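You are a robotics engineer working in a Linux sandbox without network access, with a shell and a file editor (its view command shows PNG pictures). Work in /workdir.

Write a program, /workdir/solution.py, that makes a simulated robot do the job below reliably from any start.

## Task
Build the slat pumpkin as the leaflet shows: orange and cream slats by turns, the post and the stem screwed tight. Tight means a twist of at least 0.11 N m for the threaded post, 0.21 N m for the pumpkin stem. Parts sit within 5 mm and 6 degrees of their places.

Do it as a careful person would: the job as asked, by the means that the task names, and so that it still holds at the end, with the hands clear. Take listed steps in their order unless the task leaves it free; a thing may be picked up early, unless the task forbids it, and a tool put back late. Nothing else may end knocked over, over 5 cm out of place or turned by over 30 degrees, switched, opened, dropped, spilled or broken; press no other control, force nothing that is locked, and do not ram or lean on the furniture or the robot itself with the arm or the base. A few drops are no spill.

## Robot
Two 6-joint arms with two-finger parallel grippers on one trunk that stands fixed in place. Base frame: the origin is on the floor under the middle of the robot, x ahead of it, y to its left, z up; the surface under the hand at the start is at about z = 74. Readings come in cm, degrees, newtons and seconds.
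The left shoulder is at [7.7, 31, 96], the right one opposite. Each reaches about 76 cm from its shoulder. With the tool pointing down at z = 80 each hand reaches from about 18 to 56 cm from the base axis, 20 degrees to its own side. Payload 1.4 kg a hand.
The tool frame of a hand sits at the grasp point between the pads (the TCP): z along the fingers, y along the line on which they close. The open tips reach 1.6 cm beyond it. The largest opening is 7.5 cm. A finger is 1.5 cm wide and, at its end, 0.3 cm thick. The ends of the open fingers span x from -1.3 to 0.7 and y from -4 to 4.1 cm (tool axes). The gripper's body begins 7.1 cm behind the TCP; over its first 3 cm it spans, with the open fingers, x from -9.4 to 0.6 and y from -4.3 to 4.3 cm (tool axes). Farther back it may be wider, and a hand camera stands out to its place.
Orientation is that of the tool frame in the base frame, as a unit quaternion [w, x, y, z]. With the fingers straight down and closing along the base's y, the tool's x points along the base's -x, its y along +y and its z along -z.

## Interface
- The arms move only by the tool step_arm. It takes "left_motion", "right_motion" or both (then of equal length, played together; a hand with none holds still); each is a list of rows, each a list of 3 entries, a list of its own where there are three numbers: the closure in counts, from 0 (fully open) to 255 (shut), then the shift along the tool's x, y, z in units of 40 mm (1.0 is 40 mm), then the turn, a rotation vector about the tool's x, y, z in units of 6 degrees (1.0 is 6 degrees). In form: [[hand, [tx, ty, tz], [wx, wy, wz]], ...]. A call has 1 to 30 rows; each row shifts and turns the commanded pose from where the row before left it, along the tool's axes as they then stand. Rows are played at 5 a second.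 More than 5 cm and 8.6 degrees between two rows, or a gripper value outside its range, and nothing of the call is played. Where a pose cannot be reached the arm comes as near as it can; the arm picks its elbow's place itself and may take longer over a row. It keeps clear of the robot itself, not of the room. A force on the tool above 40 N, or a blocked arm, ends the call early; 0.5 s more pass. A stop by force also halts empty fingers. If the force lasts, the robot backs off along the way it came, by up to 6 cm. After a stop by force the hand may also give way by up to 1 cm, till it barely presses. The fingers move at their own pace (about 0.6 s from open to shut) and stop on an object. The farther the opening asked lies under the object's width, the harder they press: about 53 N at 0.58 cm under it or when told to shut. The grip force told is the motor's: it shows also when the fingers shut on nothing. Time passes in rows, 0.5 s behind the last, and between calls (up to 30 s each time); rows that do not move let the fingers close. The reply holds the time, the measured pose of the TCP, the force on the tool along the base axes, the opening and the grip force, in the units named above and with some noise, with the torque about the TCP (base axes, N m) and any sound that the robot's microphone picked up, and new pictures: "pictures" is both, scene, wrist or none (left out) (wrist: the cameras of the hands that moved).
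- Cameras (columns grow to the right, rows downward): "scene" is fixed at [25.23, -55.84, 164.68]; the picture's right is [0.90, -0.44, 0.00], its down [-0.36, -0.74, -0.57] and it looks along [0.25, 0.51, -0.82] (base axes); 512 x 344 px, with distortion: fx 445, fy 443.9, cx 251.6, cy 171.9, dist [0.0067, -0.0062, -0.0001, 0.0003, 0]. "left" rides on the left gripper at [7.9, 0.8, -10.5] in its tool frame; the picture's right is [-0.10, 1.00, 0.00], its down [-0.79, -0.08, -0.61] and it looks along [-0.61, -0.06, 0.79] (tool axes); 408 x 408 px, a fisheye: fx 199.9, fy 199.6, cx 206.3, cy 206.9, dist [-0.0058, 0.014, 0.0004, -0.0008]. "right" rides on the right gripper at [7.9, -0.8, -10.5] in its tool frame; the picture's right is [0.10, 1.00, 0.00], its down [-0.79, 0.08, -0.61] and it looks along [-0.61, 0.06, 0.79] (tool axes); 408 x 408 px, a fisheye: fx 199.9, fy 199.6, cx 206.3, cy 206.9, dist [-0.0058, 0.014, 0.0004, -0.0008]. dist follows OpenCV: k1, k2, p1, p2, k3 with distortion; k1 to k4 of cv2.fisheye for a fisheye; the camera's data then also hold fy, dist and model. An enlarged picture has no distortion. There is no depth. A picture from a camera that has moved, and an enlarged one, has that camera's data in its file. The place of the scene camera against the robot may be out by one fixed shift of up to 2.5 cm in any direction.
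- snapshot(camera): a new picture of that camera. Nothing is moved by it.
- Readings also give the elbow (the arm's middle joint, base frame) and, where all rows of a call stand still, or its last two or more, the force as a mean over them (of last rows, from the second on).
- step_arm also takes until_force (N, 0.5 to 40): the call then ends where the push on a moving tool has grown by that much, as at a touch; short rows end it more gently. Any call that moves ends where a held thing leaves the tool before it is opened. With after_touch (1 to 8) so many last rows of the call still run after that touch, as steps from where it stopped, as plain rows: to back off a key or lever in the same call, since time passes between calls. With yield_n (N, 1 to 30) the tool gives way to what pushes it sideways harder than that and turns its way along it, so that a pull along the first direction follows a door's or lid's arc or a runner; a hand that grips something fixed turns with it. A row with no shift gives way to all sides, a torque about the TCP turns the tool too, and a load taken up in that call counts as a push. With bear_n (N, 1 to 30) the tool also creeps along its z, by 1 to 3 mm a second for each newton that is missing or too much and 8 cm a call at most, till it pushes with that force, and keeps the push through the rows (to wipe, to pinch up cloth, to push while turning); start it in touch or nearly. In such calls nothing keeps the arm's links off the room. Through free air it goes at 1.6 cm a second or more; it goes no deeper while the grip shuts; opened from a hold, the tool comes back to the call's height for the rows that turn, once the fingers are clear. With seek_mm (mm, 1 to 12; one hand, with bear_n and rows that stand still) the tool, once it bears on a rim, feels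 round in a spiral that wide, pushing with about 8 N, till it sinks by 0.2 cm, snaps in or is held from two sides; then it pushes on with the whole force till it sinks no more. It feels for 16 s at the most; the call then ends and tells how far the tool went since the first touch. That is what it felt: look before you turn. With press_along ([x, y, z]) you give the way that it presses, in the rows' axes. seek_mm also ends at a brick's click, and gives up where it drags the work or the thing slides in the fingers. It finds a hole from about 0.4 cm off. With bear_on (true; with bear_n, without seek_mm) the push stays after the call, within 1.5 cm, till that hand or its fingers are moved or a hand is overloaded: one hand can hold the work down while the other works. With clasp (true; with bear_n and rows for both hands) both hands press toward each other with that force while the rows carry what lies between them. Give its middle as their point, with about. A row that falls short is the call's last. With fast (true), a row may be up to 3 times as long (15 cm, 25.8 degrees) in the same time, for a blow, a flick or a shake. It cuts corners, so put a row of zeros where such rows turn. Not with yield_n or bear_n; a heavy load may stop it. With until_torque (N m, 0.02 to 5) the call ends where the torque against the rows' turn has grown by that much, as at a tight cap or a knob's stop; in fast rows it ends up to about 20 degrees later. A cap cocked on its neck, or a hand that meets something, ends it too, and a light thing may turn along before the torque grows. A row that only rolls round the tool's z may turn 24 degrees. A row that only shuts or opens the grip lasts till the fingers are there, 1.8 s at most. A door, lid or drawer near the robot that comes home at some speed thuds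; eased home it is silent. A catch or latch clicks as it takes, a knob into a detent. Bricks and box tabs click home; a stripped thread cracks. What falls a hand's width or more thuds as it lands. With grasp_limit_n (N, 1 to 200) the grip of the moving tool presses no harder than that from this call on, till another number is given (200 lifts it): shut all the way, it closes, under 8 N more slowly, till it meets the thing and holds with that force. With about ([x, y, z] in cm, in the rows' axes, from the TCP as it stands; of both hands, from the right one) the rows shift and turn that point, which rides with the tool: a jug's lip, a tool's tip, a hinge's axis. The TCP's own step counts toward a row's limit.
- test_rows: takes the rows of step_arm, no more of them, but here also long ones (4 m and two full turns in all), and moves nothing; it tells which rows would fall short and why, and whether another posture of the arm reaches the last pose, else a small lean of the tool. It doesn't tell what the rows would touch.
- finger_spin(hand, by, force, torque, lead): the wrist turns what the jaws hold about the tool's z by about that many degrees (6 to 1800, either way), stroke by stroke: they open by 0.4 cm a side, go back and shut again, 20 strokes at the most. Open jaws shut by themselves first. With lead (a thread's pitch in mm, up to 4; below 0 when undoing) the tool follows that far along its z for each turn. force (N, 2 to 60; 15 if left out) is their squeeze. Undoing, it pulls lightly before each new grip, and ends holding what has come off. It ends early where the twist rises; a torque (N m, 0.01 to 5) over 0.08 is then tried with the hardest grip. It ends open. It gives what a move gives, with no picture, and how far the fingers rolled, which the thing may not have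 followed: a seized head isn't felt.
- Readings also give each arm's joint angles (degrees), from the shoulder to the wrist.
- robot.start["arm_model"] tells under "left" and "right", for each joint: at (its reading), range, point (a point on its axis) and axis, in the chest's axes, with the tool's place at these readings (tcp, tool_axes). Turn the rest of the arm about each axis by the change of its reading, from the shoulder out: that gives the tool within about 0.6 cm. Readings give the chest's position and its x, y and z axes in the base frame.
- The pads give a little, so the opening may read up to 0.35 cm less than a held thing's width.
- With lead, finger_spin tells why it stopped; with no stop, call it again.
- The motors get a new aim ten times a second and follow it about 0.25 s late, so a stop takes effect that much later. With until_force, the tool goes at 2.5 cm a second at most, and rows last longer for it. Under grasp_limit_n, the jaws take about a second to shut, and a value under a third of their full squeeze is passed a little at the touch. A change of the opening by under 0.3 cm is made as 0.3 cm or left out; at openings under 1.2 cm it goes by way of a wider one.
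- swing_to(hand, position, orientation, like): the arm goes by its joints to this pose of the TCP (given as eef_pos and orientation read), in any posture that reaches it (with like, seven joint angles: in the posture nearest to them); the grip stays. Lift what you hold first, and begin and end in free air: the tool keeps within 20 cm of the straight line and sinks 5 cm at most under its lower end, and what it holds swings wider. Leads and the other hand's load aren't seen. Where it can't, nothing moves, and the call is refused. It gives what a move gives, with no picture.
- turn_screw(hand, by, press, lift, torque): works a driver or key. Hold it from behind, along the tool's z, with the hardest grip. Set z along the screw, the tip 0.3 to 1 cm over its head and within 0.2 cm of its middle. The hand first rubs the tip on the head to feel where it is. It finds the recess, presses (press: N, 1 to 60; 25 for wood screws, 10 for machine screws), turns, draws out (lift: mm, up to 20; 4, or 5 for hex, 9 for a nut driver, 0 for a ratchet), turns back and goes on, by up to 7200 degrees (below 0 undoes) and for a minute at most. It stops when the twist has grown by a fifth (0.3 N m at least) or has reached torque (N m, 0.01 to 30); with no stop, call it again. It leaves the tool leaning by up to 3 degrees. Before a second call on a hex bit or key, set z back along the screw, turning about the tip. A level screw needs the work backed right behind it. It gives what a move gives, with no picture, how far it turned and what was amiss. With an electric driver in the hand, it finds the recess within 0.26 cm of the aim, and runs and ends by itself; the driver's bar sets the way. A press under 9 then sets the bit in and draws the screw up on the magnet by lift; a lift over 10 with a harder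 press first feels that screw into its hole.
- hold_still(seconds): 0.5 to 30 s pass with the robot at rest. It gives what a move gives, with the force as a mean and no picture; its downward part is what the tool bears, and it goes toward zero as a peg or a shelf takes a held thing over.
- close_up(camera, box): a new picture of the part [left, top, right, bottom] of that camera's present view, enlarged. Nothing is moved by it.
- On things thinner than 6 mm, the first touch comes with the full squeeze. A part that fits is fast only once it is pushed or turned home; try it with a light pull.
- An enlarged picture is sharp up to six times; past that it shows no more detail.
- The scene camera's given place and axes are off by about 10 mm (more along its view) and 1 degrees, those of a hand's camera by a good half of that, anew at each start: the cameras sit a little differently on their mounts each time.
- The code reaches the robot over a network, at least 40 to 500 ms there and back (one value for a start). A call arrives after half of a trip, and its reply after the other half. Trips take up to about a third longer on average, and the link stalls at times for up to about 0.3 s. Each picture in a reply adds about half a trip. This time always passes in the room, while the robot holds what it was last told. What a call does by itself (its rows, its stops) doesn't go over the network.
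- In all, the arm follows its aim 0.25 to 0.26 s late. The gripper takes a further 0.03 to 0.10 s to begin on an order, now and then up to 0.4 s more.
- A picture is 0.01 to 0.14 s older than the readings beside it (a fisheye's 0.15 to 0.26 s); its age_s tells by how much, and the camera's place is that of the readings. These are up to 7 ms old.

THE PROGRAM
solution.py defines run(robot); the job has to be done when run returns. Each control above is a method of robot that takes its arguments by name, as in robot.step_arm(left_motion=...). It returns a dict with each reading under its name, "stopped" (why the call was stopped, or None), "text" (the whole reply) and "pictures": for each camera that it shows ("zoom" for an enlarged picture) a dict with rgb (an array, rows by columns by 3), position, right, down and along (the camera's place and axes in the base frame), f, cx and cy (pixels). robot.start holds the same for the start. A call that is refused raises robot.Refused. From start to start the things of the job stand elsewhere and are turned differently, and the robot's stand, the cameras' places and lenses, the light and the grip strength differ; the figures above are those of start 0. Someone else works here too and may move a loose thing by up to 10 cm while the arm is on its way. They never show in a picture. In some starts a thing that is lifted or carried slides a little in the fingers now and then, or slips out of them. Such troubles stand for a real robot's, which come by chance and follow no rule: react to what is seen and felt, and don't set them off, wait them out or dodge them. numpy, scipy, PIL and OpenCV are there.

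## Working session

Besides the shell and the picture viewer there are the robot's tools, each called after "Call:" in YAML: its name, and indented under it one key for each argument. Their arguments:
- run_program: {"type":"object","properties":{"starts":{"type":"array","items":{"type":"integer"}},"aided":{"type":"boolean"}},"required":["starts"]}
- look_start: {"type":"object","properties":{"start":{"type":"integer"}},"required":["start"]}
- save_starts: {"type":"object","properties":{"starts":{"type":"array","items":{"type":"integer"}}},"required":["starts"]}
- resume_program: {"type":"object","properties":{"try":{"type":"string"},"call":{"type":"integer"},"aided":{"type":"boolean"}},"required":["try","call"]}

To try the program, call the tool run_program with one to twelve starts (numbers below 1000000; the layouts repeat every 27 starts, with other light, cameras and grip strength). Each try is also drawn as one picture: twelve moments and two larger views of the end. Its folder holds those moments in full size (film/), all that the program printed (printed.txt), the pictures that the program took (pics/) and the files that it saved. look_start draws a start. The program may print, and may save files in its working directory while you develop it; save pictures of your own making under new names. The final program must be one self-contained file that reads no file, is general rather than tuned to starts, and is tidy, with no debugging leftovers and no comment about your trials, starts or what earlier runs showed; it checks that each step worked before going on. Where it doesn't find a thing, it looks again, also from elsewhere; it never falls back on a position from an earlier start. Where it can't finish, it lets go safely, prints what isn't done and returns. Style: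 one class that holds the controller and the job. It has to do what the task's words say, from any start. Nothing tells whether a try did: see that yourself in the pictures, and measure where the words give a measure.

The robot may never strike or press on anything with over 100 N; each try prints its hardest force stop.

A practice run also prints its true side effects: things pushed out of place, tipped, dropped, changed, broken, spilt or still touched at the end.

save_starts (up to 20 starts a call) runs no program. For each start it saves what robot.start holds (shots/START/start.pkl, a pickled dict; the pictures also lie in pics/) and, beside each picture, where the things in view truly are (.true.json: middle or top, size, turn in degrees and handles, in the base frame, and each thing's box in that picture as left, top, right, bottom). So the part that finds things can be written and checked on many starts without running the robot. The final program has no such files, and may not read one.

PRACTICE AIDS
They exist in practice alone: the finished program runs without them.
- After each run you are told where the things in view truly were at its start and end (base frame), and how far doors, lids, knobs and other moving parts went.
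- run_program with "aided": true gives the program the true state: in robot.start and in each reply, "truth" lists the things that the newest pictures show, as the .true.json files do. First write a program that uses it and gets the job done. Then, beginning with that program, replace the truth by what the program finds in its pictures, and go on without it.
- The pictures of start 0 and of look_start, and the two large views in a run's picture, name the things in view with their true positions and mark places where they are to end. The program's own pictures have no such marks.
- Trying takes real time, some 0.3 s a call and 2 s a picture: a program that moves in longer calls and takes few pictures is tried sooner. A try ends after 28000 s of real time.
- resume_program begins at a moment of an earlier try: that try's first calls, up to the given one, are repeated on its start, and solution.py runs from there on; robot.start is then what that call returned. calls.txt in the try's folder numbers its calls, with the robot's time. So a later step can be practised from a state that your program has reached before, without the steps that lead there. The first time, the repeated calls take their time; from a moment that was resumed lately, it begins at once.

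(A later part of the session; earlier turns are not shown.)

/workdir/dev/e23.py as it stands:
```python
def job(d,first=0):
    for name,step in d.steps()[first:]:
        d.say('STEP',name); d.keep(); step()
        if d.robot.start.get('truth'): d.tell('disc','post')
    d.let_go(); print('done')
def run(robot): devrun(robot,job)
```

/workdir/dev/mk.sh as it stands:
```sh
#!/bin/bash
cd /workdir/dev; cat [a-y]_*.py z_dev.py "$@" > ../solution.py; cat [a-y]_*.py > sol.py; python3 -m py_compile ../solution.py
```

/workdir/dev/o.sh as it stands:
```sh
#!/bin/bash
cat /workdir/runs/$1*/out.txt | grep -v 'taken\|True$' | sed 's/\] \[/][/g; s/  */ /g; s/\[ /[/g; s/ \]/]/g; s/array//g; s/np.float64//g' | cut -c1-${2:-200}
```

```bash
cd /workdir/dev; for s in 0 1 13 21; do echo == $s; ./o.sh 029_start$s 170 | sed -n '/STEP post/,$p' | grep -v '\] disc (\|\] part\|\] peck'; done
```

```text
== 0
[61 112] STEP post
[78 139] GRIP post left -5 28 1.78 [-0.01 0. 0.2]
[83 150] held post True [0.08 -0.03 -0.1][-0.2 -0.74 0.13]
[83 150] mate miss [-0.05 0.23 1.71] mid [-0.16 0.2] lean [-0.88 -0.19] T [-0.1 0.2] 0 79.5
[86 154] held post True [-0.02 0. 0.02][0.02 -0.84 -0.33]
[86 154] mate miss [-0.02 -0.21 -0.15] mid [-0.17 -0.15] lean [-1.14 0.4] T [0. -0.2] 1 77.6
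[89 158] held post True [-0.15 -0.02 0.19][0.01 2.42 0.31]
[89 158] mate miss [-0. 0.02 -0.08] mid [0.26 0.08] lean [1.98 0.5] T [0.3 0.1] 1 77.4
[92 163] held post True [0.12 -0.02 -0.16][-0.09 -0.14 0.41]
[92 163] mate miss [0.09 -0. -0.6] mid [0.01 0.07] lean [-0.61 0.56] T [-0.1 0.] 1 77.1
[92 163] ONSTUD post
[109 200] twist 180 0.6 [0.09 0.05 0.06] lag -0.02 [32.36 0.02] z 89.06 F [3.7, -2.5, 3.0] M [0.0, 0.37, 0.06] 1.76
[123 227] twist 180 0.6 [0.01 0.04 0.06] lag 0.08 [32.2 -0.2] z 89.12 F [4.3, -4.7, 3.2] M [0.02, 0.4, 0.06] 1.78
[137 254] twist 180 0.6 [0.05 0.07 0.07] lag 0.07 [32.22 -0.15] z 89.05 F [2.5, -2.0, 2.9] M [0.08, 0.36, 0.07] 1.78
[151 280] twist 180 0.6 [0.06 0.04 0.08] lag 0.03 [32.23 -0.21] z 89.1 F [3.4, -3.7, 2.5] M [0.18, 0.24, 0.08] 1.78
[165 308] twist 180 0.6 [0.08 0.07 0.06] lag 0.06 [32.11 -0.12] z 89.14 F [4.1, -4.2, 4.2] M [0.18, 0.38, 0.06] 1.78
[179 335] twist 180 0.6 [0.06 0.06 0.02] lag 0.02 [32.2 -0.14] z 89.1 F [1.5, 0.9, 1.5] M [0.08, 0.28, 0.02] 1.76
[193 362] twist 180 0.6 [0.07 0.04 0.05] lag 0.01 [32.19 -0.] z 89.1 F [3.3, -3.4, 3.3] M [0.16, 0.38, 0.05] 1.76
[207 389] twist 180 0.6 [0.06 0.19 0.1] lag 0.17 [31.73 -0.23] z 89.17 F [1.2, -2.4, 1.4] M [0.16, 0.22, 0.1] 1.78
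[221 416] twist 180 0.6 [0.14 0.13 0.23] lag 0.12 [32.02 0.04] z 89.05 F [-0.2, -2.5, 3.2] M [0.17, 0.39, 0.23] 1.76
[235 443] twist 180 1.6 [0.21 0.27 0.31] lag 0.37 [31.87 0.42] z 88.96 F [2.2, -2.5, 8.1] M [0.25, 0.41, 0.31] 1.76
[241 449] T slotted disc [32.1, 0.5, 75.8] -127.0 0 [74.0, 77.6] {}
[241 449] T threaded post [32.1, 0.5, 84.1] 170.0 0 [76.4, 91.7] {}
== 1
[59 105] STEP post
[77 135] GRIP post left -9 30 1.76 [0.21 0. 0.19]
[82 146] held post True [-0.15 -0.07 -0.58][-0.29 0.17 0.34]
[82 146] mate miss [-0.36 -0.06 0.81] mid [-0.36 -0.07] lean [0.01 -0.07] T [-0.3 0.] 0 78.4
[85 149] held post True [-0.04 0.03 -0.04][0.12 -0.81 -0.26]
[85 149] mate miss [-0.01 0.25 -0.05] mid [-0.18 0.16] lean [-1.22 -0.71] T [0. 0.2] 0 77.6
[88 153] held post True [-0.03 0.03 0.03][0.14 -0.15 -0.31]
[88 153] mate miss [-0.34 0.1 -0.02] mid [-0.39 0.05] lean [-0.34 -0.34] T [-0.2 0.1] 1 77.6
[91 158] held post True [0.09 0.01 0.02][-0.01 -1.05 -0.47]
[91 158] mate miss [0.01 0.01 -0.67] mid [-0.15 -0.05] lean [-1.14 -0.45] T [0.1 0.] 1 77.0
[91 158] ONSTUD post
[108 195] twist 180 0.6 [0.1 0.07 0.02] lag -0.05 [34.41 -0.82] z 89.12 F [3.9, -2.5, 4.0] M [0.09, 0.35, 0.02] 1.76
[122 222] twist 180 0.6 [0.11 0.07 0.06] lag 0.01 [34.37 -0.78] z 89.0 F [3.8, -3.4, 2.7] M [0.01, 0.31, 0.06] 1.76
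[136 249] twist 180 0.6 [0.04 0.09 0.05] lag -0.08 [34.14 -0.63] z 89.2 F [4.9, -3.9, 4.0] M [0.1, 0.36, 0.05] 1.76
[150 275] twist 180 0.6 [0.02 0.05 0.04] lag -0.07 [33.92 -0.42] z 88.99 F [6.1, -5.4, 3.2] M [0.22, 0.39, 0.04] 1.76
[164 302] twist 180 0.6 [0.05 0.03 0.04] lag -0.02 [33.47 -0.44] z 89.08 F [3.8, -3.0, 2.8] M [0.14, 0.32, 0.04] 1.76
[178 329] twist 180 0.6 [0.01 0.07 0.01] lag -0.02 [33.13 -0.29] z 89.2 F [4.5, -3.1, 2.6] M [0.11, 0.34, 0.01] 1.78
[192 356] twist 180 0.6 [0.06 0.09 0.02] lag 0.0 [32.76 -0.25] z 89.16 F [2.0, -2.6, 2.1] M [0.11, 0.18, 0.02] 1.78
[206 383] twist 180 0.6 [0.05 0.14 0.16] lag 0.15 [31.85 0.06] z 89.07 F [2.6, -2.9, 3.3] M [0.04, 0.26, 0.16] 1.76
[220 410] twist 180 1.6 [0.2 0.24 0.24] lag 0.3 [31.74 -0.21] z 88.86 F [-0.7, -1.4, 7.1] M [0.09, 0.34, 0.24] 1.76
[226 416] T slotted disc [31.4, -0.1, 75.8] 91.0 0 [74.0, 77.6] {}
[226 416] T threaded post [31.4, -0.1, 84.1] 2.0 0 [76.4, 91.7] {}
[14 22] sd right [51. -4.5 76.9]
[17 25] sd right [50.91 -5.42 76.39]
[25 37] DRAG False [51.02 -5.56 76.4]
[31 49] sd left [54.51 0.29 75.91]
[34 52] sd left [55.09 0.07 76.55]
[43 70] DRAG True [32.54 0.09 76.4]
[47 75] sd left [32.5 -0.25 76.56]
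[49 78] sd left [32.69 -0.06 76.49]
[51 81] sd left [32.65 -0.12 76.53]
[53 84] sd left [32.79 -0.09 76.5]
[55 89] sd left [32.72 -0.05 76.5]
[57 92] sd left [32.6 -0.15 76.51]
[59 95] sd left [32.71 -0.32 76.51]
[64 106] sd right [32.78 0.94 76.53]
[66 110] sd right [32.53 0.5 76.45]
[68 113] sd right [32.45 0.44 76.5]
[70 116] sd right [32.69 0.58 76.53]
[72 121] sd right [32.58 0.58 76.53]
[74 124] sd right [32.57 0.58 76.56]
[76 126] sd right [32.66 0.72 76.56]
[76 126] STEP post
[93 151] GRIP post left -14 32 1.75 [0.17 -0. 0.23]
[98 161] held post True [0.07 -0.05 -0.09][-0.29 -2.64 0.42]
[98 161] mate miss [0.04 0.16 1.64] mid [-0.35 0.17] lean [-2.96 0.07] T [0. 0.2] 0 79.2
[101 165] held post True [-0.03 0.06 0.03][0.27 0.76 0.19]
[101 165] mate miss [0.03 0.24 0.03] mid [0.1 0.18] lean [0.56 -0.39] T [0.4 0.2] 2 77.5
[104 169] held post True [0.14 -0.01 -0.04][-0.06 -0.34 0.2]
[104 169] mate miss [-0. 0.01 -0.67] mid [-0.06 0.01] lean [-0.45 -0.03] T [0.1 0.] 1 77.0
[104 169] ONSTUD post
[121 204] twist 180 0.6 [0.06 0.1 0.04] lag 0.0 [33.26 0.12] z 89.14 F [3.6, -3.2, 2.3] M [0.2, 0.19, 0.04] 1.77
[135 230] twist 180 0.6 [0.08 0.05 -0.01] lag 0.07 [32.95 -0.03] z 89.02 F [4.5, -3.7, 3.6] M [0.11, 0.31, -0.01] 1.77
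[149 256] twist 180 0.6 [0.06 0.06 0.04] lag -0.08 [32.61 -0.28] z 89.09 F [3.1, -2.2, 2.4] M [0.14, 0.19, 0.04] 1.77
[163 281] twist 180 0.6 [0.08 0.06 0.03] lag -0.04 [32.22 -0.46] z 89.12 F [3.5, -4.0, 1.7] M [0.09, 0.32, 0.03] 1.77
[177 306] twist 180 0.6 [0.06 0.08 0.03] lag -0.05 [32.22 -0.3] z 89.12 F [3.3, -4.3, 2.8] M [0.04, 0.33, 0.03] 1.77
[191 332] twist 180 0.6 [0.07 0.05 0.03] lag -0.01 [32.29 -0.21] z 89.08 F [4.2, -3.0, 3.2] M [0.09, 0.36, 0.03] 1.77
[205 358] twist 180 0.6 [0.09 0.08 0.05] lag 0.04 [32.17 -0.23] z 88.96 F [3.1, -3.8, 3.5] M [0.08, 0.32, 0.05] 1.77
[219 383] twist 180 0.6 [0.02 0.14 0.17] lag 0.23 [31.92 0.05] z 88.97 F [-0.1, 0.8, 1.3] M [-0.08, 0.12, 0.17] 1.77
[233 409] twist 180 1.6 [0.25 0.28 0.26] lag 0.27 [31.69 -0.24] z 88.98 F [1.9, -3.7, 7.6] M [0.24, 0.46, 0.26] 1.77
[239 414] T slotted disc [31.5, -0.3, 75.8] -21.0 0 [74.0, 77.6] {}
[239 414] T threaded post [31.5, -0.3, 84.1] -3.0 0 [76.4, 91.7] {}
== 13
[76 126] STEP post
[93 151] GRIP post left -14 32 1.75 [0.17 -0. 0.23]
[98 161] held post True [0.07 -0.05 -0.09][-0.29 -2.64 0.42]
[98 161] mate miss [0.04 0.16 1.64] mid [-0.35 0.17] lean [-2.96 0.07] T [0. 0.2] 0 79.2
[101 165] held post True [-0.03 0.06 0.03][0.27 0.76 0.19]
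[101 165] mate miss [0.03 0.24 0.03] mid [0.1 0.18] lean [0.56 -0.39] T [0.4 0.2] 2 77.5
[104 169] held post True [0.14 -0.01 -0.04][-0.06 -0.34 0.2]
[104 169] mate miss [-0. 0.01 -0.67] mid [-0.06 0.01] lean [-0.45 -0.03] T [0.1 0.] 1 77.0
[104 169] ONSTUD post
[121 204] twist 180 0.6 [0.06 0.1 0.04] lag 0.0 [33.26 0.12] z 89.14 F [3.6, -3.2, 2.3] M [0.2, 0.19, 0.04] 1.77
[135 230] twist 180 0.6 [0.08 0.05 -0.01] lag 0.07 [32.95 -0.03] z 89.02 F [4.5, -3.7, 3.6] M [0.11, 0.31, -0.01] 1.77
[149 256] twist 180 0.6 [0.06 0.06 0.04] lag -0.08 [32.61 -0.28] z 89.09 F [3.1, -2.2, 2.4] M [0.14, 0.19, 0.04] 1.77
[163 281] twist 180 0.6 [0.08 0.06 0.03] lag -0.04 [32.22 -0.46] z 89.12 F [3.5, -4.0, 1.7] M [0.09, 0.32, 0.03] 1.77
[177 306] twist 180 0.6 [0.06 0.08 0.03] lag -0.05 [32.22 -0.3] z 89.12 F [3.3, -4.3, 2.8] M [0.04, 0.33, 0.03] 1.77
[191 332] twist 180 0.6 [0.07 0.05 0.03] lag -0.01 [32.29 -0.21] z 89.08 F [4.2, -3.0, 3.2] M [0.09, 0.36, 0.03] 1.77
[205 358] twist 180 0.6 [0.09 0.08 0.05] lag 0.04 [32.17 -0.23] z 88.96 F [3.1, -3.8, 3.5] M [0.08, 0.32, 0.05] 1.77
[219 383] twist 180 0.6 [0.02 0.14 0.17] lag 0.23 [31.92 0.05] z 88.97 F [-0.1, 0.8, 1.3] M [-0.08, 0.12, 0.17] 1.77
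[233 409] twist 180 1.6 [0.25 0.28 0.26] lag 0.27 [31.69 -0.24] z 88.98 F [1.9, -3.7, 7.6] M [0.24, 0.46, 0.26] 1.77
[239 414] T slotted disc [31.5, -0.3, 75.8] -21.0 0 [74.0, 77.6] {}
[239 414] T threaded post [31.5, -0.3, 84.1] -3.0 0 [76.4, 91.7] {}
== 21
[60 101] STEP post
[77 126] GRIP post left -4 28 1.78 [0.04 0. -0.01]
[82 137] held post True [0.04 0.07 -0.03][0.36 -2.71 -0.98]
[82 137] mate miss [-0.22 0.03 1.56] mid [-0.58 -0.07] lean [-2.7 -0.7] T [-0.2 0.] 0 79.2
[85 141] held post True [-0.01 0. 0.03][0.07 -0.19 1.11]
[85 141] mate miss [-0.14 -0.15 0.04] mid [-0.2 -0.15] lean [-0.43 0.04] T [0.2 0.] 3 77.6
[88 145] held post True [0.31 -0.03 -0.1][-0.09 0.34 0.14]
[88 145] mate miss [0.03 0. -0.74] mid [0.05 0.04] lean [0.19 0.25] T [0.3 0.] 2 77.1
[88 145] ONSTUD post
[105 180] twist 180 0.6 [0.12 0.05 0.04] lag 0.06 [33.56 0.04] z 89.26 F [3.9, -4.3, 4.2] M [-0.01, 0.38, 0.04] 1.78
[119 206] twist 180 0.6 [0.05 0.07 0.03] lag -0.07 [33.28 -0.12] z 89.24 F [3.8, -4.5, 2.6] M [0.07, 0.44, 0.03] 1.78
[133 231] twist 180 0.6 [0.05 0.04 0.07] lag -0.0 [32.97 -0.35] z 89.31 F [3.3, -4.3, 3.7] M [0.11, 0.41, 0.07] 1.78
[147 256] twist 180 0.6 [0.07 0.1 0.12] lag -0.0 [32.67 -0.56] z 89.22 F [4.3, -4.8, 3.1] M [0.18, 0.34, 0.12] 1.78
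[161 282] twist 180 0.6 [0.08 0.05 0.04] lag -0.01 [32.51 -0.57] z 89.27 F [2.8, -4.0, 1.8] M [0.16, 0.28, 0.04] 1.78
[175 307] twist 180 0.6 [0.06 0.1 0.] lag 0.01 [32.48 -0.28] z 89.22 F [1.5, -0.1, 2.0] M [0.08, 0.31, 0.0] 1.78
[189 333] twist 180 0.6 [0.07 0.07 0.03] lag -0.04 [32.37 -0.31] z 89.21 F [3.3, -4.4, 2.6] M [0.11, 0.29, 0.03] 1.78
[203 359] twist 180 0.6 [0.06 0.18 0.11] lag 0.17 [31.82 -0.] z 89.1 F [2.8, -4.2, 2.8] M [0.12, 0.35, 0.11] 1.78
[217 384] twist 180 0.6 [0.11 0.17 0.13] lag 0.07 [31.65 0.] z 89.21 F [0.9, -3.6, 2.8] M [0.24, 0.22, 0.13] 1.78
[231 410] twist 180 0.6 [0.08 0.18 0.19] lag 0.23 [31.83 0.01] z 89.06 F [2.7, -8.0, 4.1] M [0.06, 0.35, 0.19] 1.78
[245 436] twist 180 1.6 [0.22 0.25 0.26] lag 0.29 [31.64 0.02] z 89.02 F [1.4, -3.9, 7.1] M [0.27, 0.45, 0.26] 1.78
[251 442] T slotted disc [31.5, -0.1, 75.8] 159.0 0 [74.0, 77.6] {}
[251 442] T threaded post [31.5, -0.1, 84.1] -11.0 0 [76.4, 91.7] {}
```

```bash
cd /workdir/dev; ./mk.sh e23.py
```

```text
(no output)
```

Call:
run_program:
  starts: [2,5,8]
  aided: true

```text
start 2: the program ran to its end; ended at 1457 s after 852 calls; force stops 0; side effects: none; picture: runs/030_start2/film.png
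truly, at the start (base frame, cm): slotted disc middle [50.6, 9.3, 75.8], turned -134.0 degrees; orange pumpkin slat middle [50.5, 38.7, 81.7], turned 0.0 degrees; cream pumpkin slat middle [50.5, 34.6, 81.7], turned 0.0 degrees; orange pumpkin slat middle [50.5, -16.4, 81.7], turned 0.0 degrees; cream pumpkin slat middle [50.5, 26.4, 81.7], turned 0.0 degrees; orange pumpkin slat middle [50.5, 30.5, 81.7], turned 0.0 degrees; cream pumpkin slat middle [50.5, -12.3, 81.7], turned 0.0 degrees; orange pumpkin slat middle [50.5, 22.3, 81.7], turned 0.0 degrees; cream pumpkin slat middle [50.5, -28.7, 81.7], turned 0.0 degrees; orange pumpkin slat middle [50.5, -24.6, 81.7], turned 0.0 degrees; cream pumpkin slat middle [50.5, -20.5, 81.7], turned 0.0 degrees; leaf cap middle [64.0, -19.6, 75.1], turned 155.0 degrees; threaded post middle [62.5, 25.0, 82.2], turned -90.0 degrees; pumpkin stem middle [65.7, 10.0, 76.4], turned -102.0 degrees; bow tie joiner middle [45.5, 51.9, 75.6], turned -90.0 degrees; bow tie joiner middle [45.5, 58.3, 75.6], turned -90.0 degrees
truly, at the end (base frame, cm): slotted disc middle [31.5, 0.9, 75.8], turned -136.0 degrees; orange pumpkin slat middle [36.1, -1.5, 82.1], turned -27.0 degrees; cream pumpkin slat middle [33.8, -3.8, 82.1], turned -63.0 degrees; orange pumpkin slat middle [30.6, -4.3, 82.1], turned -99.0 degrees; cream pumpkin slat middle [26.8, 3.3, 82.1], turned 153.0 degrees; orange pumpkin slat middle [26.3, 0.1, 82.1], turned -171.0 degrees; cream pumpkin slat middle [27.8, -2.8, 82.1], turned -135.0 degrees; orange pumpkin slat middle [29.2, 5.5, 82.1], turned 117.0 degrees; cream pumpkin slat middle [32.3, 6.0, 82.1], turned 81.0 degrees; orange pumpkin slat middle [35.2, 4.5, 82.1], turned 45.0 degrees; cream pumpkin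 slat middle [36.6, 1.6, 82.1], turned 9.0 degrees; leaf cap middle [31.5, 0.9, 89.5], turned 152.0 degrees; threaded post middle [31.5, 0.9, 84.1], turned -91.0 degrees; pumpkin stem middle [31.5, 0.9, 93.0], turned 179.0 degrees; cone pick middle [22.5, -61.5, 78.1], turned -90.0 degrees; rose pick middle [30.8, -61.4, 77.0], turned -90.0 degrees
done

start 5: the program ran to its end; ended at 1358 s after 795 calls; force stops 0; side effects: none; picture: runs/030_start5/film.png
truly, at the start (base frame, cm): slotted disc middle [54.6, 7.6, 75.8], turned 110.0 degrees; orange pumpkin slat middle [50.5, 38.7, 81.7], turned 0.0 degrees; cream pumpkin slat middle [50.5, 34.6, 81.7], turned 0.0 degrees; orange pumpkin slat middle [50.5, -16.4, 81.7], turned 0.0 degrees; cream pumpkin slat middle [50.5, 26.4, 81.7], turned 0.0 degrees; orange pumpkin slat middle [50.5, 30.5, 81.7], turned 0.0 degrees; cream pumpkin slat middle [50.5, -12.3, 81.7], turned 0.0 degrees; orange pumpkin slat middle [50.5, 22.3, 81.7], turned 0.0 degrees; cream pumpkin slat middle [50.5, -28.7, 81.7], turned 0.0 degrees; orange pumpkin slat middle [50.5, -24.6, 81.7], turned 0.0 degrees; cream pumpkin slat middle [50.5, -20.5, 81.7], turned 0.0 degrees; leaf cap middle [64.0, -18.7, 75.1], turned 155.0 degrees; threaded post middle [62.5, 25.0, 82.2], turned -90.0 degrees; pumpkin stem middle [67.8, 15.1, 76.4], turned -90.0 degrees; cone pick middle [22.5, -61.5, 78.1], turned -90.0 degrees; rose pick middle [30.8, -61.4, 77.0], turned -90.0 degrees
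truly, at the end (base frame, cm): slotted disc middle [31.6, 1.3, 75.8], turned 78.0 degrees; orange pumpkin slat middle [36.1, -1.3, 82.1], turned -30.0 degrees; cream pumpkin slat middle [33.7, -3.5, 82.1], turned -66.0 degrees; orange pumpkin slat middle [30.5, -3.8, 82.1], turned -102.0 degrees; cream pumpkin slat middle [27.1, 3.8, 82.1], turned 151.0 degrees; orange pumpkin slat middle [26.4, 0.7, 82.1], turned -174.0 degrees; cream pumpkin slat middle [27.7, -2.3, 82.1], turned -138.0 degrees; orange pumpkin slat middle [29.5, 6.0, 82.1], turned 115.0 degrees; cream pumpkin slat middle [32.7, 6.3, 82.1], turned 78.0 degrees; orange pumpkin slat middle [35.5, 4.7, 82.1], turned 42.0 degrees; cream pumpkin slat middle [36.8, 1.8, 82.1], turned 6.0 degrees; leaf cap middle [31.6, 1.3, 89.5], turned 150.0 degrees; threaded post middle [31.6, 1.3, 84.1], turned -128.0 degrees; pumpkin stem middle [31.6, 1.3, 93.0], turned -177.0 degrees; cone pick middle [22.5, -61.5, 78.1], turned -90.0 degrees; rose pick middle [30.8, -61.4, 77.0], turned -90.0 degrees
done

start 8: the program ran to its end; ended at 1453 s after 892 calls; force stops 0; side effects: none; picture: runs/030_start8/film.png
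truly, at the start (base frame, cm): slotted disc middle [42.5, 11.7, 75.8], turned -76.0 degrees; orange pumpkin slat middle [50.5, 38.7, 81.7], turned 0.0 degrees; cream pumpkin slat middle [50.5, 34.6, 81.7], turned 0.0 degrees; orange pumpkin slat middle [50.5, -16.4, 81.7], turned 0.0 degrees; cream pumpkin slat middle [50.5, 26.4, 81.7], turned 0.0 degrees; orange pumpkin slat middle [50.5, 30.5, 81.7], turned 0.0 degrees; cream pumpkin slat middle [50.5, -12.3, 81.7], turned 0.0 degrees; orange pumpkin slat middle [50.5, 22.3, 81.7], turned 0.0 degrees; cream pumpkin slat middle [50.5, -28.7, 81.7], turned 0.0 degrees; orange pumpkin slat middle [50.5, -24.6, 81.7], turned 0.0 degrees; cream pumpkin slat middle [50.5, -20.5, 81.7], turned 0.0 degrees; leaf cap middle [66.8, -24.7, 75.1], turned 96.0 degrees; threaded post middle [62.5, 25.0, 82.2], turned -90.0 degrees; pumpkin stem middle [57.3, -1.2, 76.4], turned -130.0 degrees; cone pick middle [22.5, -61.5, 78.1], turned -90.0 degrees; rose pick middle [30.8, -61.4, 77.0], turned -90.0 degrees
truly, at the end (base frame, cm): slotted disc middle [30.3, -0.3, 75.8], turned -90.0 degrees; orange pumpkin slat middle [35.3, -1.9, 82.1], turned -18.0 degrees; cream pumpkin slat middle [33.4, -4.5, 82.1], turned -54.0 degrees; orange pumpkin slat middle [30.4, -5.5, 82.1], turned -90.0 degrees; cream pumpkin slat middle [25.3, 1.3, 82.1], turned 163.0 degrees; orange pumpkin slat middle [25.4, -1.9, 82.1], turned -161.0 degrees; cream pumpkin slat middle [27.3, -4.6, 82.1], turned -126.0 degrees; orange pumpkin slat middle [27.3, 3.9, 82.1], turned 126.0 degrees; cream pumpkin slat middle [30.3, 4.9, 82.1], turned 90.0 degrees; orange pumpkin slat middle [33.4, 3.9, 82.1], turned 55.0 degrees; cream pumpkin slat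 middle [35.3, 1.3, 82.1], turned 18.0 degrees; leaf cap middle [30.3, -0.3, 89.5], turned 18.0 degrees; threaded post middle [30.3, -0.3, 84.1], turned -81.0 degrees; pumpkin stem middle [30.3, -0.3, 93.0], turned -154.0 degrees; cone pick middle [22.5, -61.5, 78.1], turned -90.0 degrees; rose pick middle [30.8, -61.4, 77.0], turned -90.0 degrees
done
```

```bash
cd /workdir/dev; for s in 2 5 8; do echo == $s; ./o.sh 030_start$s 150 | sed -n '/STEP the orange/,$p' | grep 'SLOT\|INSERT\|PICKED\|>\|STEP\|ONSTUD\|mate\|twist\|GRIP'; done | cut -c1-150
```

```text
== 2
[222 408] STEP the orange slats
[233 427] PICKED left orange 1.33 [45.44 22.98 76.] 0.51 [0.02 0. -0.01]
[233 427] SLOT 5 left
[249 455] INSERT -1 False
[283 508] PICKED left orange 0.79 [45.44 31.17 76.] 0.51 [-0.1 0. -0.09]
[283 508] SLOT 7 left
[320 565] PICKED left orange 1.02 [45.44 39.38 76.] 0.51 [-0. 0. 0.06]
[320 565] SLOT 1 left
[354 619] PICKED right orange 1.26 [45.18 -17.08 76.] 0.51 [-0.02 0. -0.09]
[354 619] SLOT 9 right
[389 671] PICKED right orange 1.24 [45.18 -25.28 76.] 0.51 [-0.02 0. -0.1]
[389 671] SLOT 3 right
[414 709] STEP the cream slats
[425 728] PICKED right cream 0.24 [45.18 -12.98 76.] 0.51 [0.01 0. 0.03]
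[425 728] SLOT 8 right
[443 756] INSERT -1 False
[465 787] INSERT -1 False
[486 818] INSERT 1 False
[519 867] PICKED right cream 0.27 [45.18 -21.18 76.] 0.51 [0.02 0. -0.01]
[519 867] SLOT 2 right
[549 914] PICKED right cream 0.23 [45.18 -29.38 76.] 0.51 [0.04 0. 0.06]
[549 914] SLOT 4 right
[583 971] PICKED left cream 0.27 [45.44 27.07 76.] 0.51 [0.08 0. -0.05]
[583 971] SLOT 6 left
[621 1033] PICKED left cream 0.26 [45.44 35.27 76.] 0.51 [0.04 0. 0.03]
[621 1033] SLOT 0 left
[646 1070] STEP the leaf cap
[659 1094] GRIP cap right -21 30 5.22 [-0.14 0. -0.2]
[665 1104] mate miss [-0.11 -0.02 2.12] mid [-0.11 -0.01] lean [-0.15 0.74] T [-0.2 0.] 1 92.8
[668 1108] mate miss [-0.14 -0.04 -0.77] mid [-0.12 -0.05] lean [0.69 -0.62] T [-0.1 0.] 0 90.0
[668 1108] ONSTUD cap
[676 1119] STEP the stem
[688 1138] GRIP stem left -18 42 2.59 [-0.21 0. -0.12]
[693 1147] mate miss [0.4 0.07 1.17] mid [0.19 0.04] lean [-4.94 -0.68] T [0.1 -0.1] 1 92.8
[696 1150] mate miss [-0.27 -0.06 0.02] mid [-0.24 -0.06] lean [0.76 -0.2] T [-0.1 -0.2] 4 91.6
[699 1154] mate miss [0.04 0.06 -0.59] mid [0.06 0.05] lean [0.46 -0.37] T [0.1 -0.1] 1 91.1
[699 1154] ONSTUD stem
[716 1192] twist 180 0.6 [0.1 0.05 0.07] lag 0.09 [30.05 0.27] z 94.32 F [3.1, -4.1, 4.2] M [-0.31, -0.01, 0.07] 2.74
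[730 1220] twist 180 0.6 [0.04 0.04 0.05] lag 0.16 [30.41 0.52] z 94.32 F [-0.4, -2.2, 2.2] M [-0.13, -0.25, 0.05] 2.7
[744 1247] twist 180 0.6 [0.03 0.06 0.06] lag 0.12 [30.7 0.85] z 94.32 F [2.3, -2.9, 2.7] M [-0.19, -0.16, 0.06] 2.7
[758 1274] twist 180 0.6 [0.03 0.06 0.06] lag 0.16 [31. 1.16] z 94.33 F [0.7, -2.0, 4.0] M [-0.15, -0.24, 0.06] 2.66
[772 1302] twist 180 0.6 [0.04 0.05 0.01] lag 0.19 [31.58 1.2] z 94.35 F [0.6, -1.3, 4.1] M [-0.2, -0.2, 0.01] 2.62
[786 1330] twist 180 0.6 [0.02 0.06 0.08] lag 0.03 [32.13 1.17] z 94.37 F [2.4, -0.3, 2.5] M [-0.19, 0.26, 0.08] 2.59
[800 1357] twist 180 0.6 [0.05 0.08 0.05] lag 0.03 [32.59 1.08] z 94.3 F [1.9, -0.4, 1.8] M [-0.26, 0.22, 0.05] 2.59
[814 1384] twist 180 0.6 [0.09 0.17 0.24] lag 0.26 [31.99 0.26] z 94.4 F [1.8, -3.9, 3.6] M [0.12, 0.29, 0.24] 2.59
[828 1412] twist 180 1.6 [0.34 0.27 0.3] lag 0.39 [31.88 0.66] z 94.35 F [1.1, -2.2, 6.5] M [0.2, 0.37, 0.3] 2.59
[842 1440] twist 180 2.6 [0.42 0.43 0.36] lag 0.33 [31.66 0.78] z 94.26 F [0.8, -3.8, 11.2] M [0.54, 0.6, 0.36] 2.59
== 5
[237 426] STEP the orange slats
[248 442] PICKED left orange 1.26 [45.18 22.98 76.] 0.5 [0.09 0. -0.17]
[248 442] SLOT 5 left
[280 495] PICKED left orange 0.97 [45.18 31.17 76.] 0.5 [-0.15 0. -0.13]
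[280 495] SLOT 7 left
[315 549] PICKED left orange 1.01 [45.18 39.38 76.] 0.5 [-0.06 0. 0.04]
[315 549] SLOT 1 left
[349 602] PICKED right orange 1.07 [45.18 -16.83 76.] 0.5 [-0.06 0. 0.05]
[349 602] SLOT 9 right
[386 656] PICKED right orange 1.28 [45.18 -25.02 76.] 0.5 [0.04 0. 0.13]
[386 656] SLOT 3 right
[411 694] STEP the cream slats
[422 713] PICKED right cream 0.2 [45.18 -12.73 76.] 0.5 [0.09 0. -0.04]
[422 713] SLOT 8 right
[459 769] PICKED right cream 0.23 [45.18 -20.93 76.] 0.5 [0.12 0. -0.1]
[459 769] SLOT 2 right
[489 815] PICKED right cream 0.23 [45.18 -29.12 76.] 0.5 [-0. 0. 0.08]
[489 815] SLOT 4 right
[523 873] PICKED left cream 0.2 [45.18 27.07 76.] 0.5 [-0.03 0. -0.03]
[523 873] SLOT 6 left
[556 926] PICKED left cream 0.19 [45.18 35.27 76.] 0.5 [-0.17 0. -0.18]
[556 926] SLOT 0 left
[574 951] STEP the leaf cap
[590 979] GRIP cap right -20 36 7.5 None
[602 1000] GRIP cap right -17 34 5.21 [-0.1 0. -0.21]
[608 1010] mate miss [-0.11 -0.04 2.25] mid [-0.1 -0.03] lean [0.64 0.48] T [-0.1 0.] 1 92.9
[611 1014] mate miss [-0.04 -0.08 -0.75] mid [-0.04 -0.08] lean [0.06 -0.09] T [0. 0.] 1 90.0
[611 1014] ONSTUD cap
[619 1025] STEP the stem
[631 1044] GRIP stem left -13 42 2.6 [-0.12 -0. -0.13]
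[636 1053] mate miss [-0.08 0.08 1.23] mid [-0.06 0.03] lean [0.36 -1.28] T [0.1 0.] 0 92.9
[639 1056] mate miss [0.09 0.17 -0.] mid [-0.02 0.15] lean [-2.85 -0.52] T [0.2 0.2] 1 91.7
[642 1060] mate miss [-0.05 0.06 -0.59] mid [-0.05 0.02] lean [0.11 -0.96] T [0.1 0.1] 1 91.2
[642 1060] ONSTUD stem
[659 1098] twist 180 0.6 [0.06 0.04 0.07] lag 0.1 [30.86 0.21] z 94.2 F [1.2, -3.2, 4.0] M [0.06, 0.13, 0.07] 2.7
[673 1125] twist 180 0.6 [0.05 0.06 0.06] lag 0.21 [31.42 0.92] z 94.36 F [1.2, -1.5, 4.5] M [-0.03, -0.16, 0.06] 2.64
[687 1152] twist 180 0.6 [0.04 0.07 0.09] lag 0.16 [31.69 1.03] z 94.26 F [2.9, -2.4, 4.0] M [-0.07, -0.11, 0.09] 2.64
[701 1179] twist 180 0.6 [0.07 0.04 0.06] lag 0.04 [32.3 0.84] z 94.34 F [2.3, 1.0, 1.1] M [-0.08, 0.12, 0.06] 2.6
[715 1206] twist 180 0.6 [0.04 0.06 0.06] lag 0.01 [32.38 0.12] z 94.41 F [4.9, -3.7, 3.9] M [0.2, 0.38, 0.06] 2.6
[729 1232] twist 180 0.6 [0.1 0.09 0.05] lag -0.04 [32.28 0.02] z 94.37 F [4.1, -4.2, 3.5] M [0.17, 0.4, 0.05] 2.6
[743 1259] twist 180 0.6 [0.05 0.09 0.03] lag -0.02 [32.19 -0.] z 94.32 F [2.3, -1.9, 2.9] M [0.16, 0.32, 0.03] 2.6
[757 1287] twist 180 0.6 [0.11 0.23 0.21] lag 0.27 [31.69 0.07] z 94.27 F [1.5, -3.7, 3.2] M [0.0, 0.17, 0.21] 2.6
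[771 1314] twist 180 1.6 [0.29 0.28 0.37] lag 0.47 [31.57 0.45] z 94.34 F [1.7, -3.2, 8.0] M [0.23, 0.41, 0.37] 2.57
[785 1342] twist 180 2.6 [0.53 0.44 0.4] lag 0.47 [31.53 1.22] z 94.11 F [1.6, -1.2, 11.7] M [0.19, 0.33, 0.4] 2.57
== 8
[244 418] STEP the orange slats
[255 436] PICKED left orange 1.5 [45.18 22.72 76.] 0.53 [0.24 0. 0.24]
[255 436] SLOT 5 left
[288 489] PICKED left orange 1.42 [45.18 30.92 76.] 0.53 [-0.14 0. 0.02]
[288 489] SLOT 7 left
[323 541] PICKED left orange 1.34 [45.18 39.12 76.] 0.53 [0.14 0. 0.06]
[323 541] SLOT 1 left
[337 562] INSERT 1 False
[367 606] PICKED right orange 1.31 [45.44 -16.83 76.] 0.53 [0.1 0. -0.06]
[367 606] SLOT 9 right
[401 652] PICKED right orange 1.41 [45.44 -25.02 76.] 0.53 [0.01 0. 0.06]
[401 652] SLOT 3 right
[423 685] STEP the cream slats
[434 703] PICKED right cream 0.22 [45.44 -12.73 76.] 0.53 [-0.03 0. 0.01]
[434 703] SLOT 8 right
[454 732] INSERT -1 False
[484 772] PICKED right cream 0.26 [45.44 -20.93 76.] 0.53 [-0.07 0. -0.1]
[484 772] SLOT 2 right
[504 803] INSERT 1 False
[540 854] PICKED right cream 0.25 [45.44 -29.12 76.] 0.53 [0.04 0. 0.08]
[540 854] SLOT 4 right
[569 903] PICKED left cream 0.27 [45.18 26.82 76.] 0.53 [0.22 0. 0.05]
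[569 903] SLOT 6 left
[598 948] PICKED left cream 0.29 [45.18 35.02 76.] 0.53 [-0.06 0. 0.07]
[598 948] SLOT 0 left
[615 974] INSERT 1 False
[635 1001] INSERT 1 False
[662 1038] STEP the leaf cap
[701 1110] GRIP cap right 70 32 5.28 [-0.35 0. -0.09]
[707 1120] mate miss [-0.16 0.57 1.8] mid [-0.14 0.59] lean [0.59 1.05] T [-0.1 0.7] 1 92.4
[710 1123] mate miss [-0.05 -0.23 -1.21] mid [-0.05 -0.22] lean [0.3 0.53] T [0.1 -0.1] 1 89.4
[710 1123] ONSTUD cap
[718 1133] STEP the stem
[731 1156] GRIP stem right 30 24 2.62 [-0.22 -0. -0.28]
[736 1164] mate miss [-0.13 -0.08 1.17] mid [-0.06 -0.22] lean [1.82 -3.44] T [0. 0.1] 1 92.7
[739 1168] mate miss [-0.07 -0.09 -0.42] mid [-0.06 -0.04] lean [0.09 1.25] T [0. 0.2] 5 91.0
[739 1168] ONSTUD stem
[756 1203] twist 180 0.6 [0.06 0.09 0.04] lag 0.0 [29.15 2.38] z 94.1 F [0.4, 4.7, 2.3] M [-0.12, 0.06, 0.04] 2.73
[770 1230] twist 180 0.6 [0.07 0.05 0.05] lag 0.01 [29.28 2.41] z 93.99 F [2.1, 5.9, 2.6] M [-0.11, 0.07, 0.05] 2.76
[784 1256] twist 180 0.6 [0.08 0.04 0.07] lag 0.04 [29.39 2.24] z 94.07 F [1.1, 5.1, 0.6] M [-0.12, -0.01, 0.07] 2.69
[798 1282] twist 180 0.6 [0.07 0.09 0.08] lag -0.06 [30.03 2.07] z 94.14 F [2.8, 4.5, 2.7] M [-0.24, 0.22, 0.08] 2.66
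[812 1308] twist 180 0.6 [0.02 0. 0.01] lag 0.0 [30.64 1.85] z 94.13 F [3.5, 7.2, 3.0] M [-0.34, 0.12, 0.01] 2.66
[826 1334] twist 180 0.6 [0.04 0.07 0.07] lag 0.05 [30.95 1.26] z 94.14 F [3.2, 5.8, 2.9] M [-0.41, 0.02, 0.07] 2.62
[840 1360] twist 180 0.6 [0.03 0.07 0.01] lag -0.02 [31.44 0.74] z 94.02 F [2.9, 5.3, 2.5] M [-0.32, 0.11, 0.01] 2.62
[854 1386] twist 180 0.6 [0.05 0.21 0.25] lag 0.2 [31.65 0.] z 94.07 F [2.7, 3.5, 3.8] M [-0.17, 0.07, 0.25] 2.59
[868 1412] twist 180 1.6 [0.25 0.29 0.32] lag 0.29 [31.26 -0.4] z 94.12 F [2.4, 2.3, 6.2] M [-0.43, 0.24, 0.32] 2.59
[882 1439] twist 180 2.6 [0.46 0.44 0.56] lag 0.5 [30.6 -0.43] z 93.89 F [2.4, 2.1, 10.4] M [-0.18, 0.29, 0.56] 2.59
```

View /workdir/runs/030_start8/film.png

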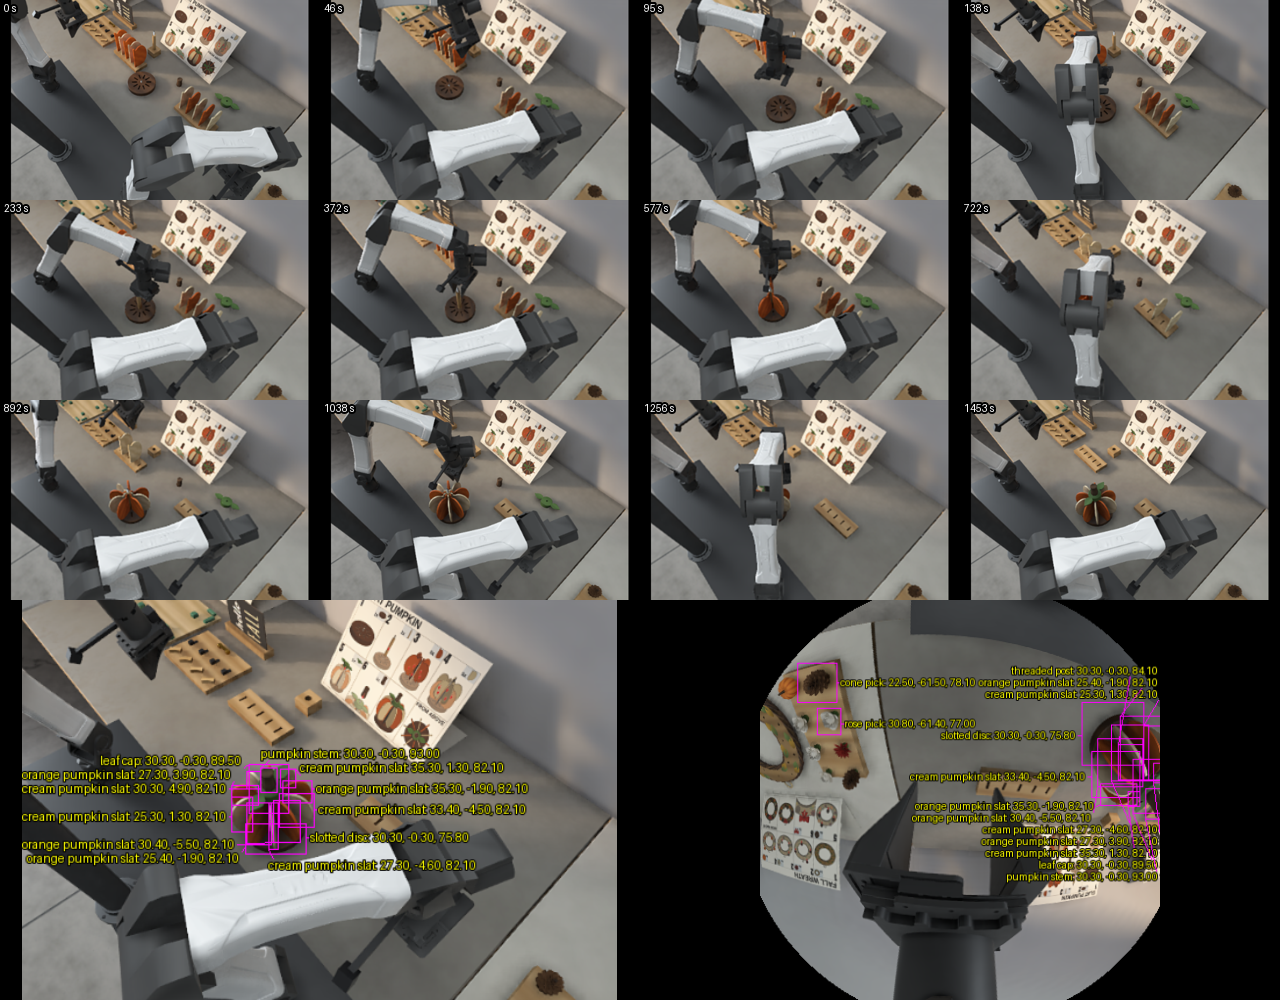

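```bash
cd /workdir/dev; ./o.sh 030_start2 130 | sed -n '/SLOT 8/,/PICKED/p'
```

```text
[425 728] SLOT 8 right
[427 731] disc (([29.49, 0.02, 76.27]), ([-0.21, 0.05, 12.64]))
[429 734] held True tab [-0.48 -0.03 0.05][-0.04 2.39 0.]
[429 734] disc (([29.55, 0.3 , 76.32]), ([-0.08, 0.06, 12.8]))
[430 736] . [-0.14 0.24 1.4][5.8 10.2 -0.2] F [0.2 0.4 -0.5]
[431 738] . [-0.07 0.21 0.56][6.1 10.2 -0.1] F [-0.4 0.8 -4.8]
[432 739] . [0.01 0.07 1.16][5.8 9.8 -0.4] F [0.5 -0.5 3.1]
[433 741] . [-0.26 0.23 0.25][6.3 10.1 0.1] F [-1.1 1.4 -6.8]
[434 742] . [-0.12 0.12 0.23][6.1 10.2 0.2] F [-0.9 0.4 -7.8]
[435 744] . [-0.13 -0. 0.21][5.9 10.2 0.4] F [-0.7 -0.1 -7.7]
[436 745] . [-0.12 -0.13 0.17][5.7 10.1 0.5] F [-0.5 -0.7 -7.6]
[437 746] . [-0.09 -0.19 0.16][5.6 10.1 0.6] F [-0.3 -1.2 -7.6]
[438 747] . [-0.09 -0.28 0.15][5.4 10.1 0.6] F [-0.2 -1.7 -7.7]
[439 749] . [-0.04 -0.38 0.13][5.3 10. 0.7] F [-0. -2.2 -7.7]
[440 750] . [-0.01 -0.09 0.17][5.7 10. 0.5] F [0.5 0.8 -9.2]
[441 751] . [0.16 -0.18 0.22][-0.6 8.9 0.2] F [0.9 -0.6 -2.8]
[442 754] . [0.11 0.13 0.15][0.1 0.1 0.5] F [1.4 0.9 -7.4]
[443 756] . [0.02 0.21 0.13][0.2 0.2 0.5] F [0.7 0.9 -9.]
[443 756] INSERT -1 False
[447 760] held True tab [-0.38 -0.01 0.04][-0.01 1.92 0.]
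[447 760] disc (([29.57, 0.29, 76.29]), ([-0.12, 0.11, 12.73]))
[448 762] . [0.02 0.14 1.46][5.8 10.1 -0.1] F [0.1 0.5 -0.7]
[449 763] . [0.02 0.25 0.44][6.1 10.1 -0.4] F [-0.2 0.8 -3.9]
[450 764] . [-0.05 0.19 1.23][6.1 9.9 -0.1] F [0.5 -0.6 3.2]
[451 766] . [-0.25 0.2 0.34][6.2 10.1 -0.1] F [-1.3 1.8 -8.2]
[452 767] . [-0.04 0.07 1.38][5.7 9.7 -0.1] F [0.6 -0.6 3.5]
[453 770] . [-0.28 0.22 0.36][6.3 10.2 0.] F [-1. 1.2 -6.6]
[454 771] . [-0.01 0.14 1.79][5.9 9.8 0.1] F [0.6 -0.6 3.]
[455 773] . [-0.2 0.05 0.37][6.2 10.3 0.1] F [-0.5 0.7 -4.3]
[456 774] . [-0.15 -0.19 0.33][5.8 10.2 0.2] F [-0.2 -0.3 -5.]
[457 776] . [-0.11 -0.28 0.31][5.7 10.1 0.3] F [-0.1 -0.8 -4.9]
[458 777] . [-0.11 -0.37 0.3][5.5 10.2 0.4] F [0.1 -1.3 -5.]
[459 778] . [-0.07 -0.47 0.29][5.3 10.2 0.5] F [0.2 -1.7 -5.1]
[460 779] . [-0.03 -0.56 0.27][5.2 10.1 0.5] F [0.4 -2.2 -5.2]
[461 780] . [-0. -0.86 0.27][4.7 10. 0.5] F [0.5 -2.6 -5.6]
[462 782] . [0.1 -0.6 0.28][5.1 9.9 0.4] F [1. 0.4 -7.]
[463 783] . [0.17 -0.65 0.31][-0.4 8.8 -0.1] F [1. -0.8 -2.1]
[464 786] . [0.32 -0.19 0.32][0.6 -0.3 0.4] F [1.3 0.7 -7.2]
[465 787] . [0.23 -0.15 0.32][0.4 -0.4 0.2] F [0.6 0.8 -9.6]
[465 787] INSERT -1 False
[469 791] held True tab [-0.41 -0.01 0.04][0. 2.02 0.]
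[469 791] disc (([29.59, 0.27, 76.32]), ([-0.08, 0.11, 12.65]))
[470 793] . [-0.03 0.01 1.78][-5.1 10. -0.1] F [0.2 -0.4 -0.5]
[471 795] . [-0.25 -0.33 0.41][-6.3 10.2 -0.1] F [-0.4 -0.1 -2.9]
[472 796] . [-0.17 -0.29 1.12][-6.6 10.2 0.3] F [0.8 0.3 3.3]
[473 798] . [-0.14 0.15 0.36][-5.8 10.1 0.1] F [-0.3 0.3 -7.9]
[474 800] . [0.05 -0.58 1.16][-6.7 9.9 0.] F [0.6 0.4 4.]
[475 802] . [-0.23 -0.36 0.38][-6.1 10.3 -0.2] F [-0.7 0.1 -6.4]
[476 803] . [-0.16 -0.42 1.56][-6.6 10.3 0.1] F [0.9 0.2 3.7]
[477 805] . [-0.02 -0.29 0.37][-6.2 10. 0.] F [0.1 0.3 -4.8]
[478 806] . [-0.03 -0.08 0.36][-5.9 10. -0.] F [0.4 1.4 -5.2]
[479 807] . [-0.02 -0.01 0.34][-5.8 10. -0.2] F [0.6 1.9 -5.2]
[480 808] . [0.01 0.1 0.34][-5.6 10. -0.2] F [0.7 2.3 -5.2]
[481 810] . [0.05 0.34 0.34][-5.2 10. -0.4] F [0.8 2.8 -5.3]
[482 811] . [0.11 0.53 0.34][-4.8 9.8 -0.5] F [0.9 3.2 -5.2]
[483 813] . [0.2 0.34 0.32][-5.2 9.7 -0.4] F [1.6 0.7 -6.8]
[484 814] . [0.26 0.31 0.33][0.2 8.9 -0.3] F [1.2 1.1 -3.8]
[485 817] . [0.15 0.19 0.34][0.3 -0.1 0.3] F [1.4 0.8 -7.9]
[486 818] . [0.08 0.29 0.32][0.4 -0.2 0.2] F [0.8 0.8 -9.6]
[486 818] INSERT 1 False
[490 822] held True tab [1.05 0.06 -0.04][0.09 -5.21 -0.]
[490 822] disc (([29.62, 0.35, 76.32]), ([-0.02, 0.02, 12.77]))
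[491 824] . [-0.21 -0.02 1.21][5.1 10.2 -0.2] F [-0.3 0.4 0.1]
[492 826] . [0.07 0.13 0.35][5.9 9.6 0.2] F [-0.2 0.6 -3.]
[493 827] . [-0.13 0.13 1.15][5.9 9.9 -0.] F [0. -0.7 3.6]
[494 829] . [-0.25 0.4 0.16][6.5 10. 0.1] F [-1.3 1.4 -6.4]
[495 830] . [-0.17 -0.1 1.21][5.6 9.8 0.] F [0.2 -0.8 4.1]
[496 832] . [-0.25 0.1 0.14][6.4 10.1 0.4] F [-0.9 1.1 -5.3]
[497 833] . [-0.2 -0.01 0.11][6.1 10.1 0.3] F [-0.6 -0. -6.1]
[498 834] . [-0.19 -0.17 0.08][5.9 10.1 0.4] F [-0.5 -0.5 -6.]
[499 836] . [-0.13 -0.35 0.04][5.6 10.1 0.4] F [-0.4 -0.9 -6.4]
[500 837] . [-0.12 -0.86 -0.16][4.8 10. 0.6] F [-0.1 -1.5 -5.4]
[501 838] . [0.08 -0.64 -0.32][5.1 9.8 0.3] F [0.8 0.2 -6.2]
[502 840] . [0.05 -0.63 -0.29][-0.4 8.8 -0.2] F [1.2 -1. -0.4]
[503 843] . [0. -0.42 -1.11][0.1 0.1 -0.] F [1.4 0. -1.9]
[504 844] . [-0.05 -0.43 -1.12][-0.1 0.2 -0.1] F [0.7 0.1 -3.6]
[519 867] PICKED right cream 0.27 [45.18 -21.18 76.] 0.51 [0.02 0. -0.01]
```

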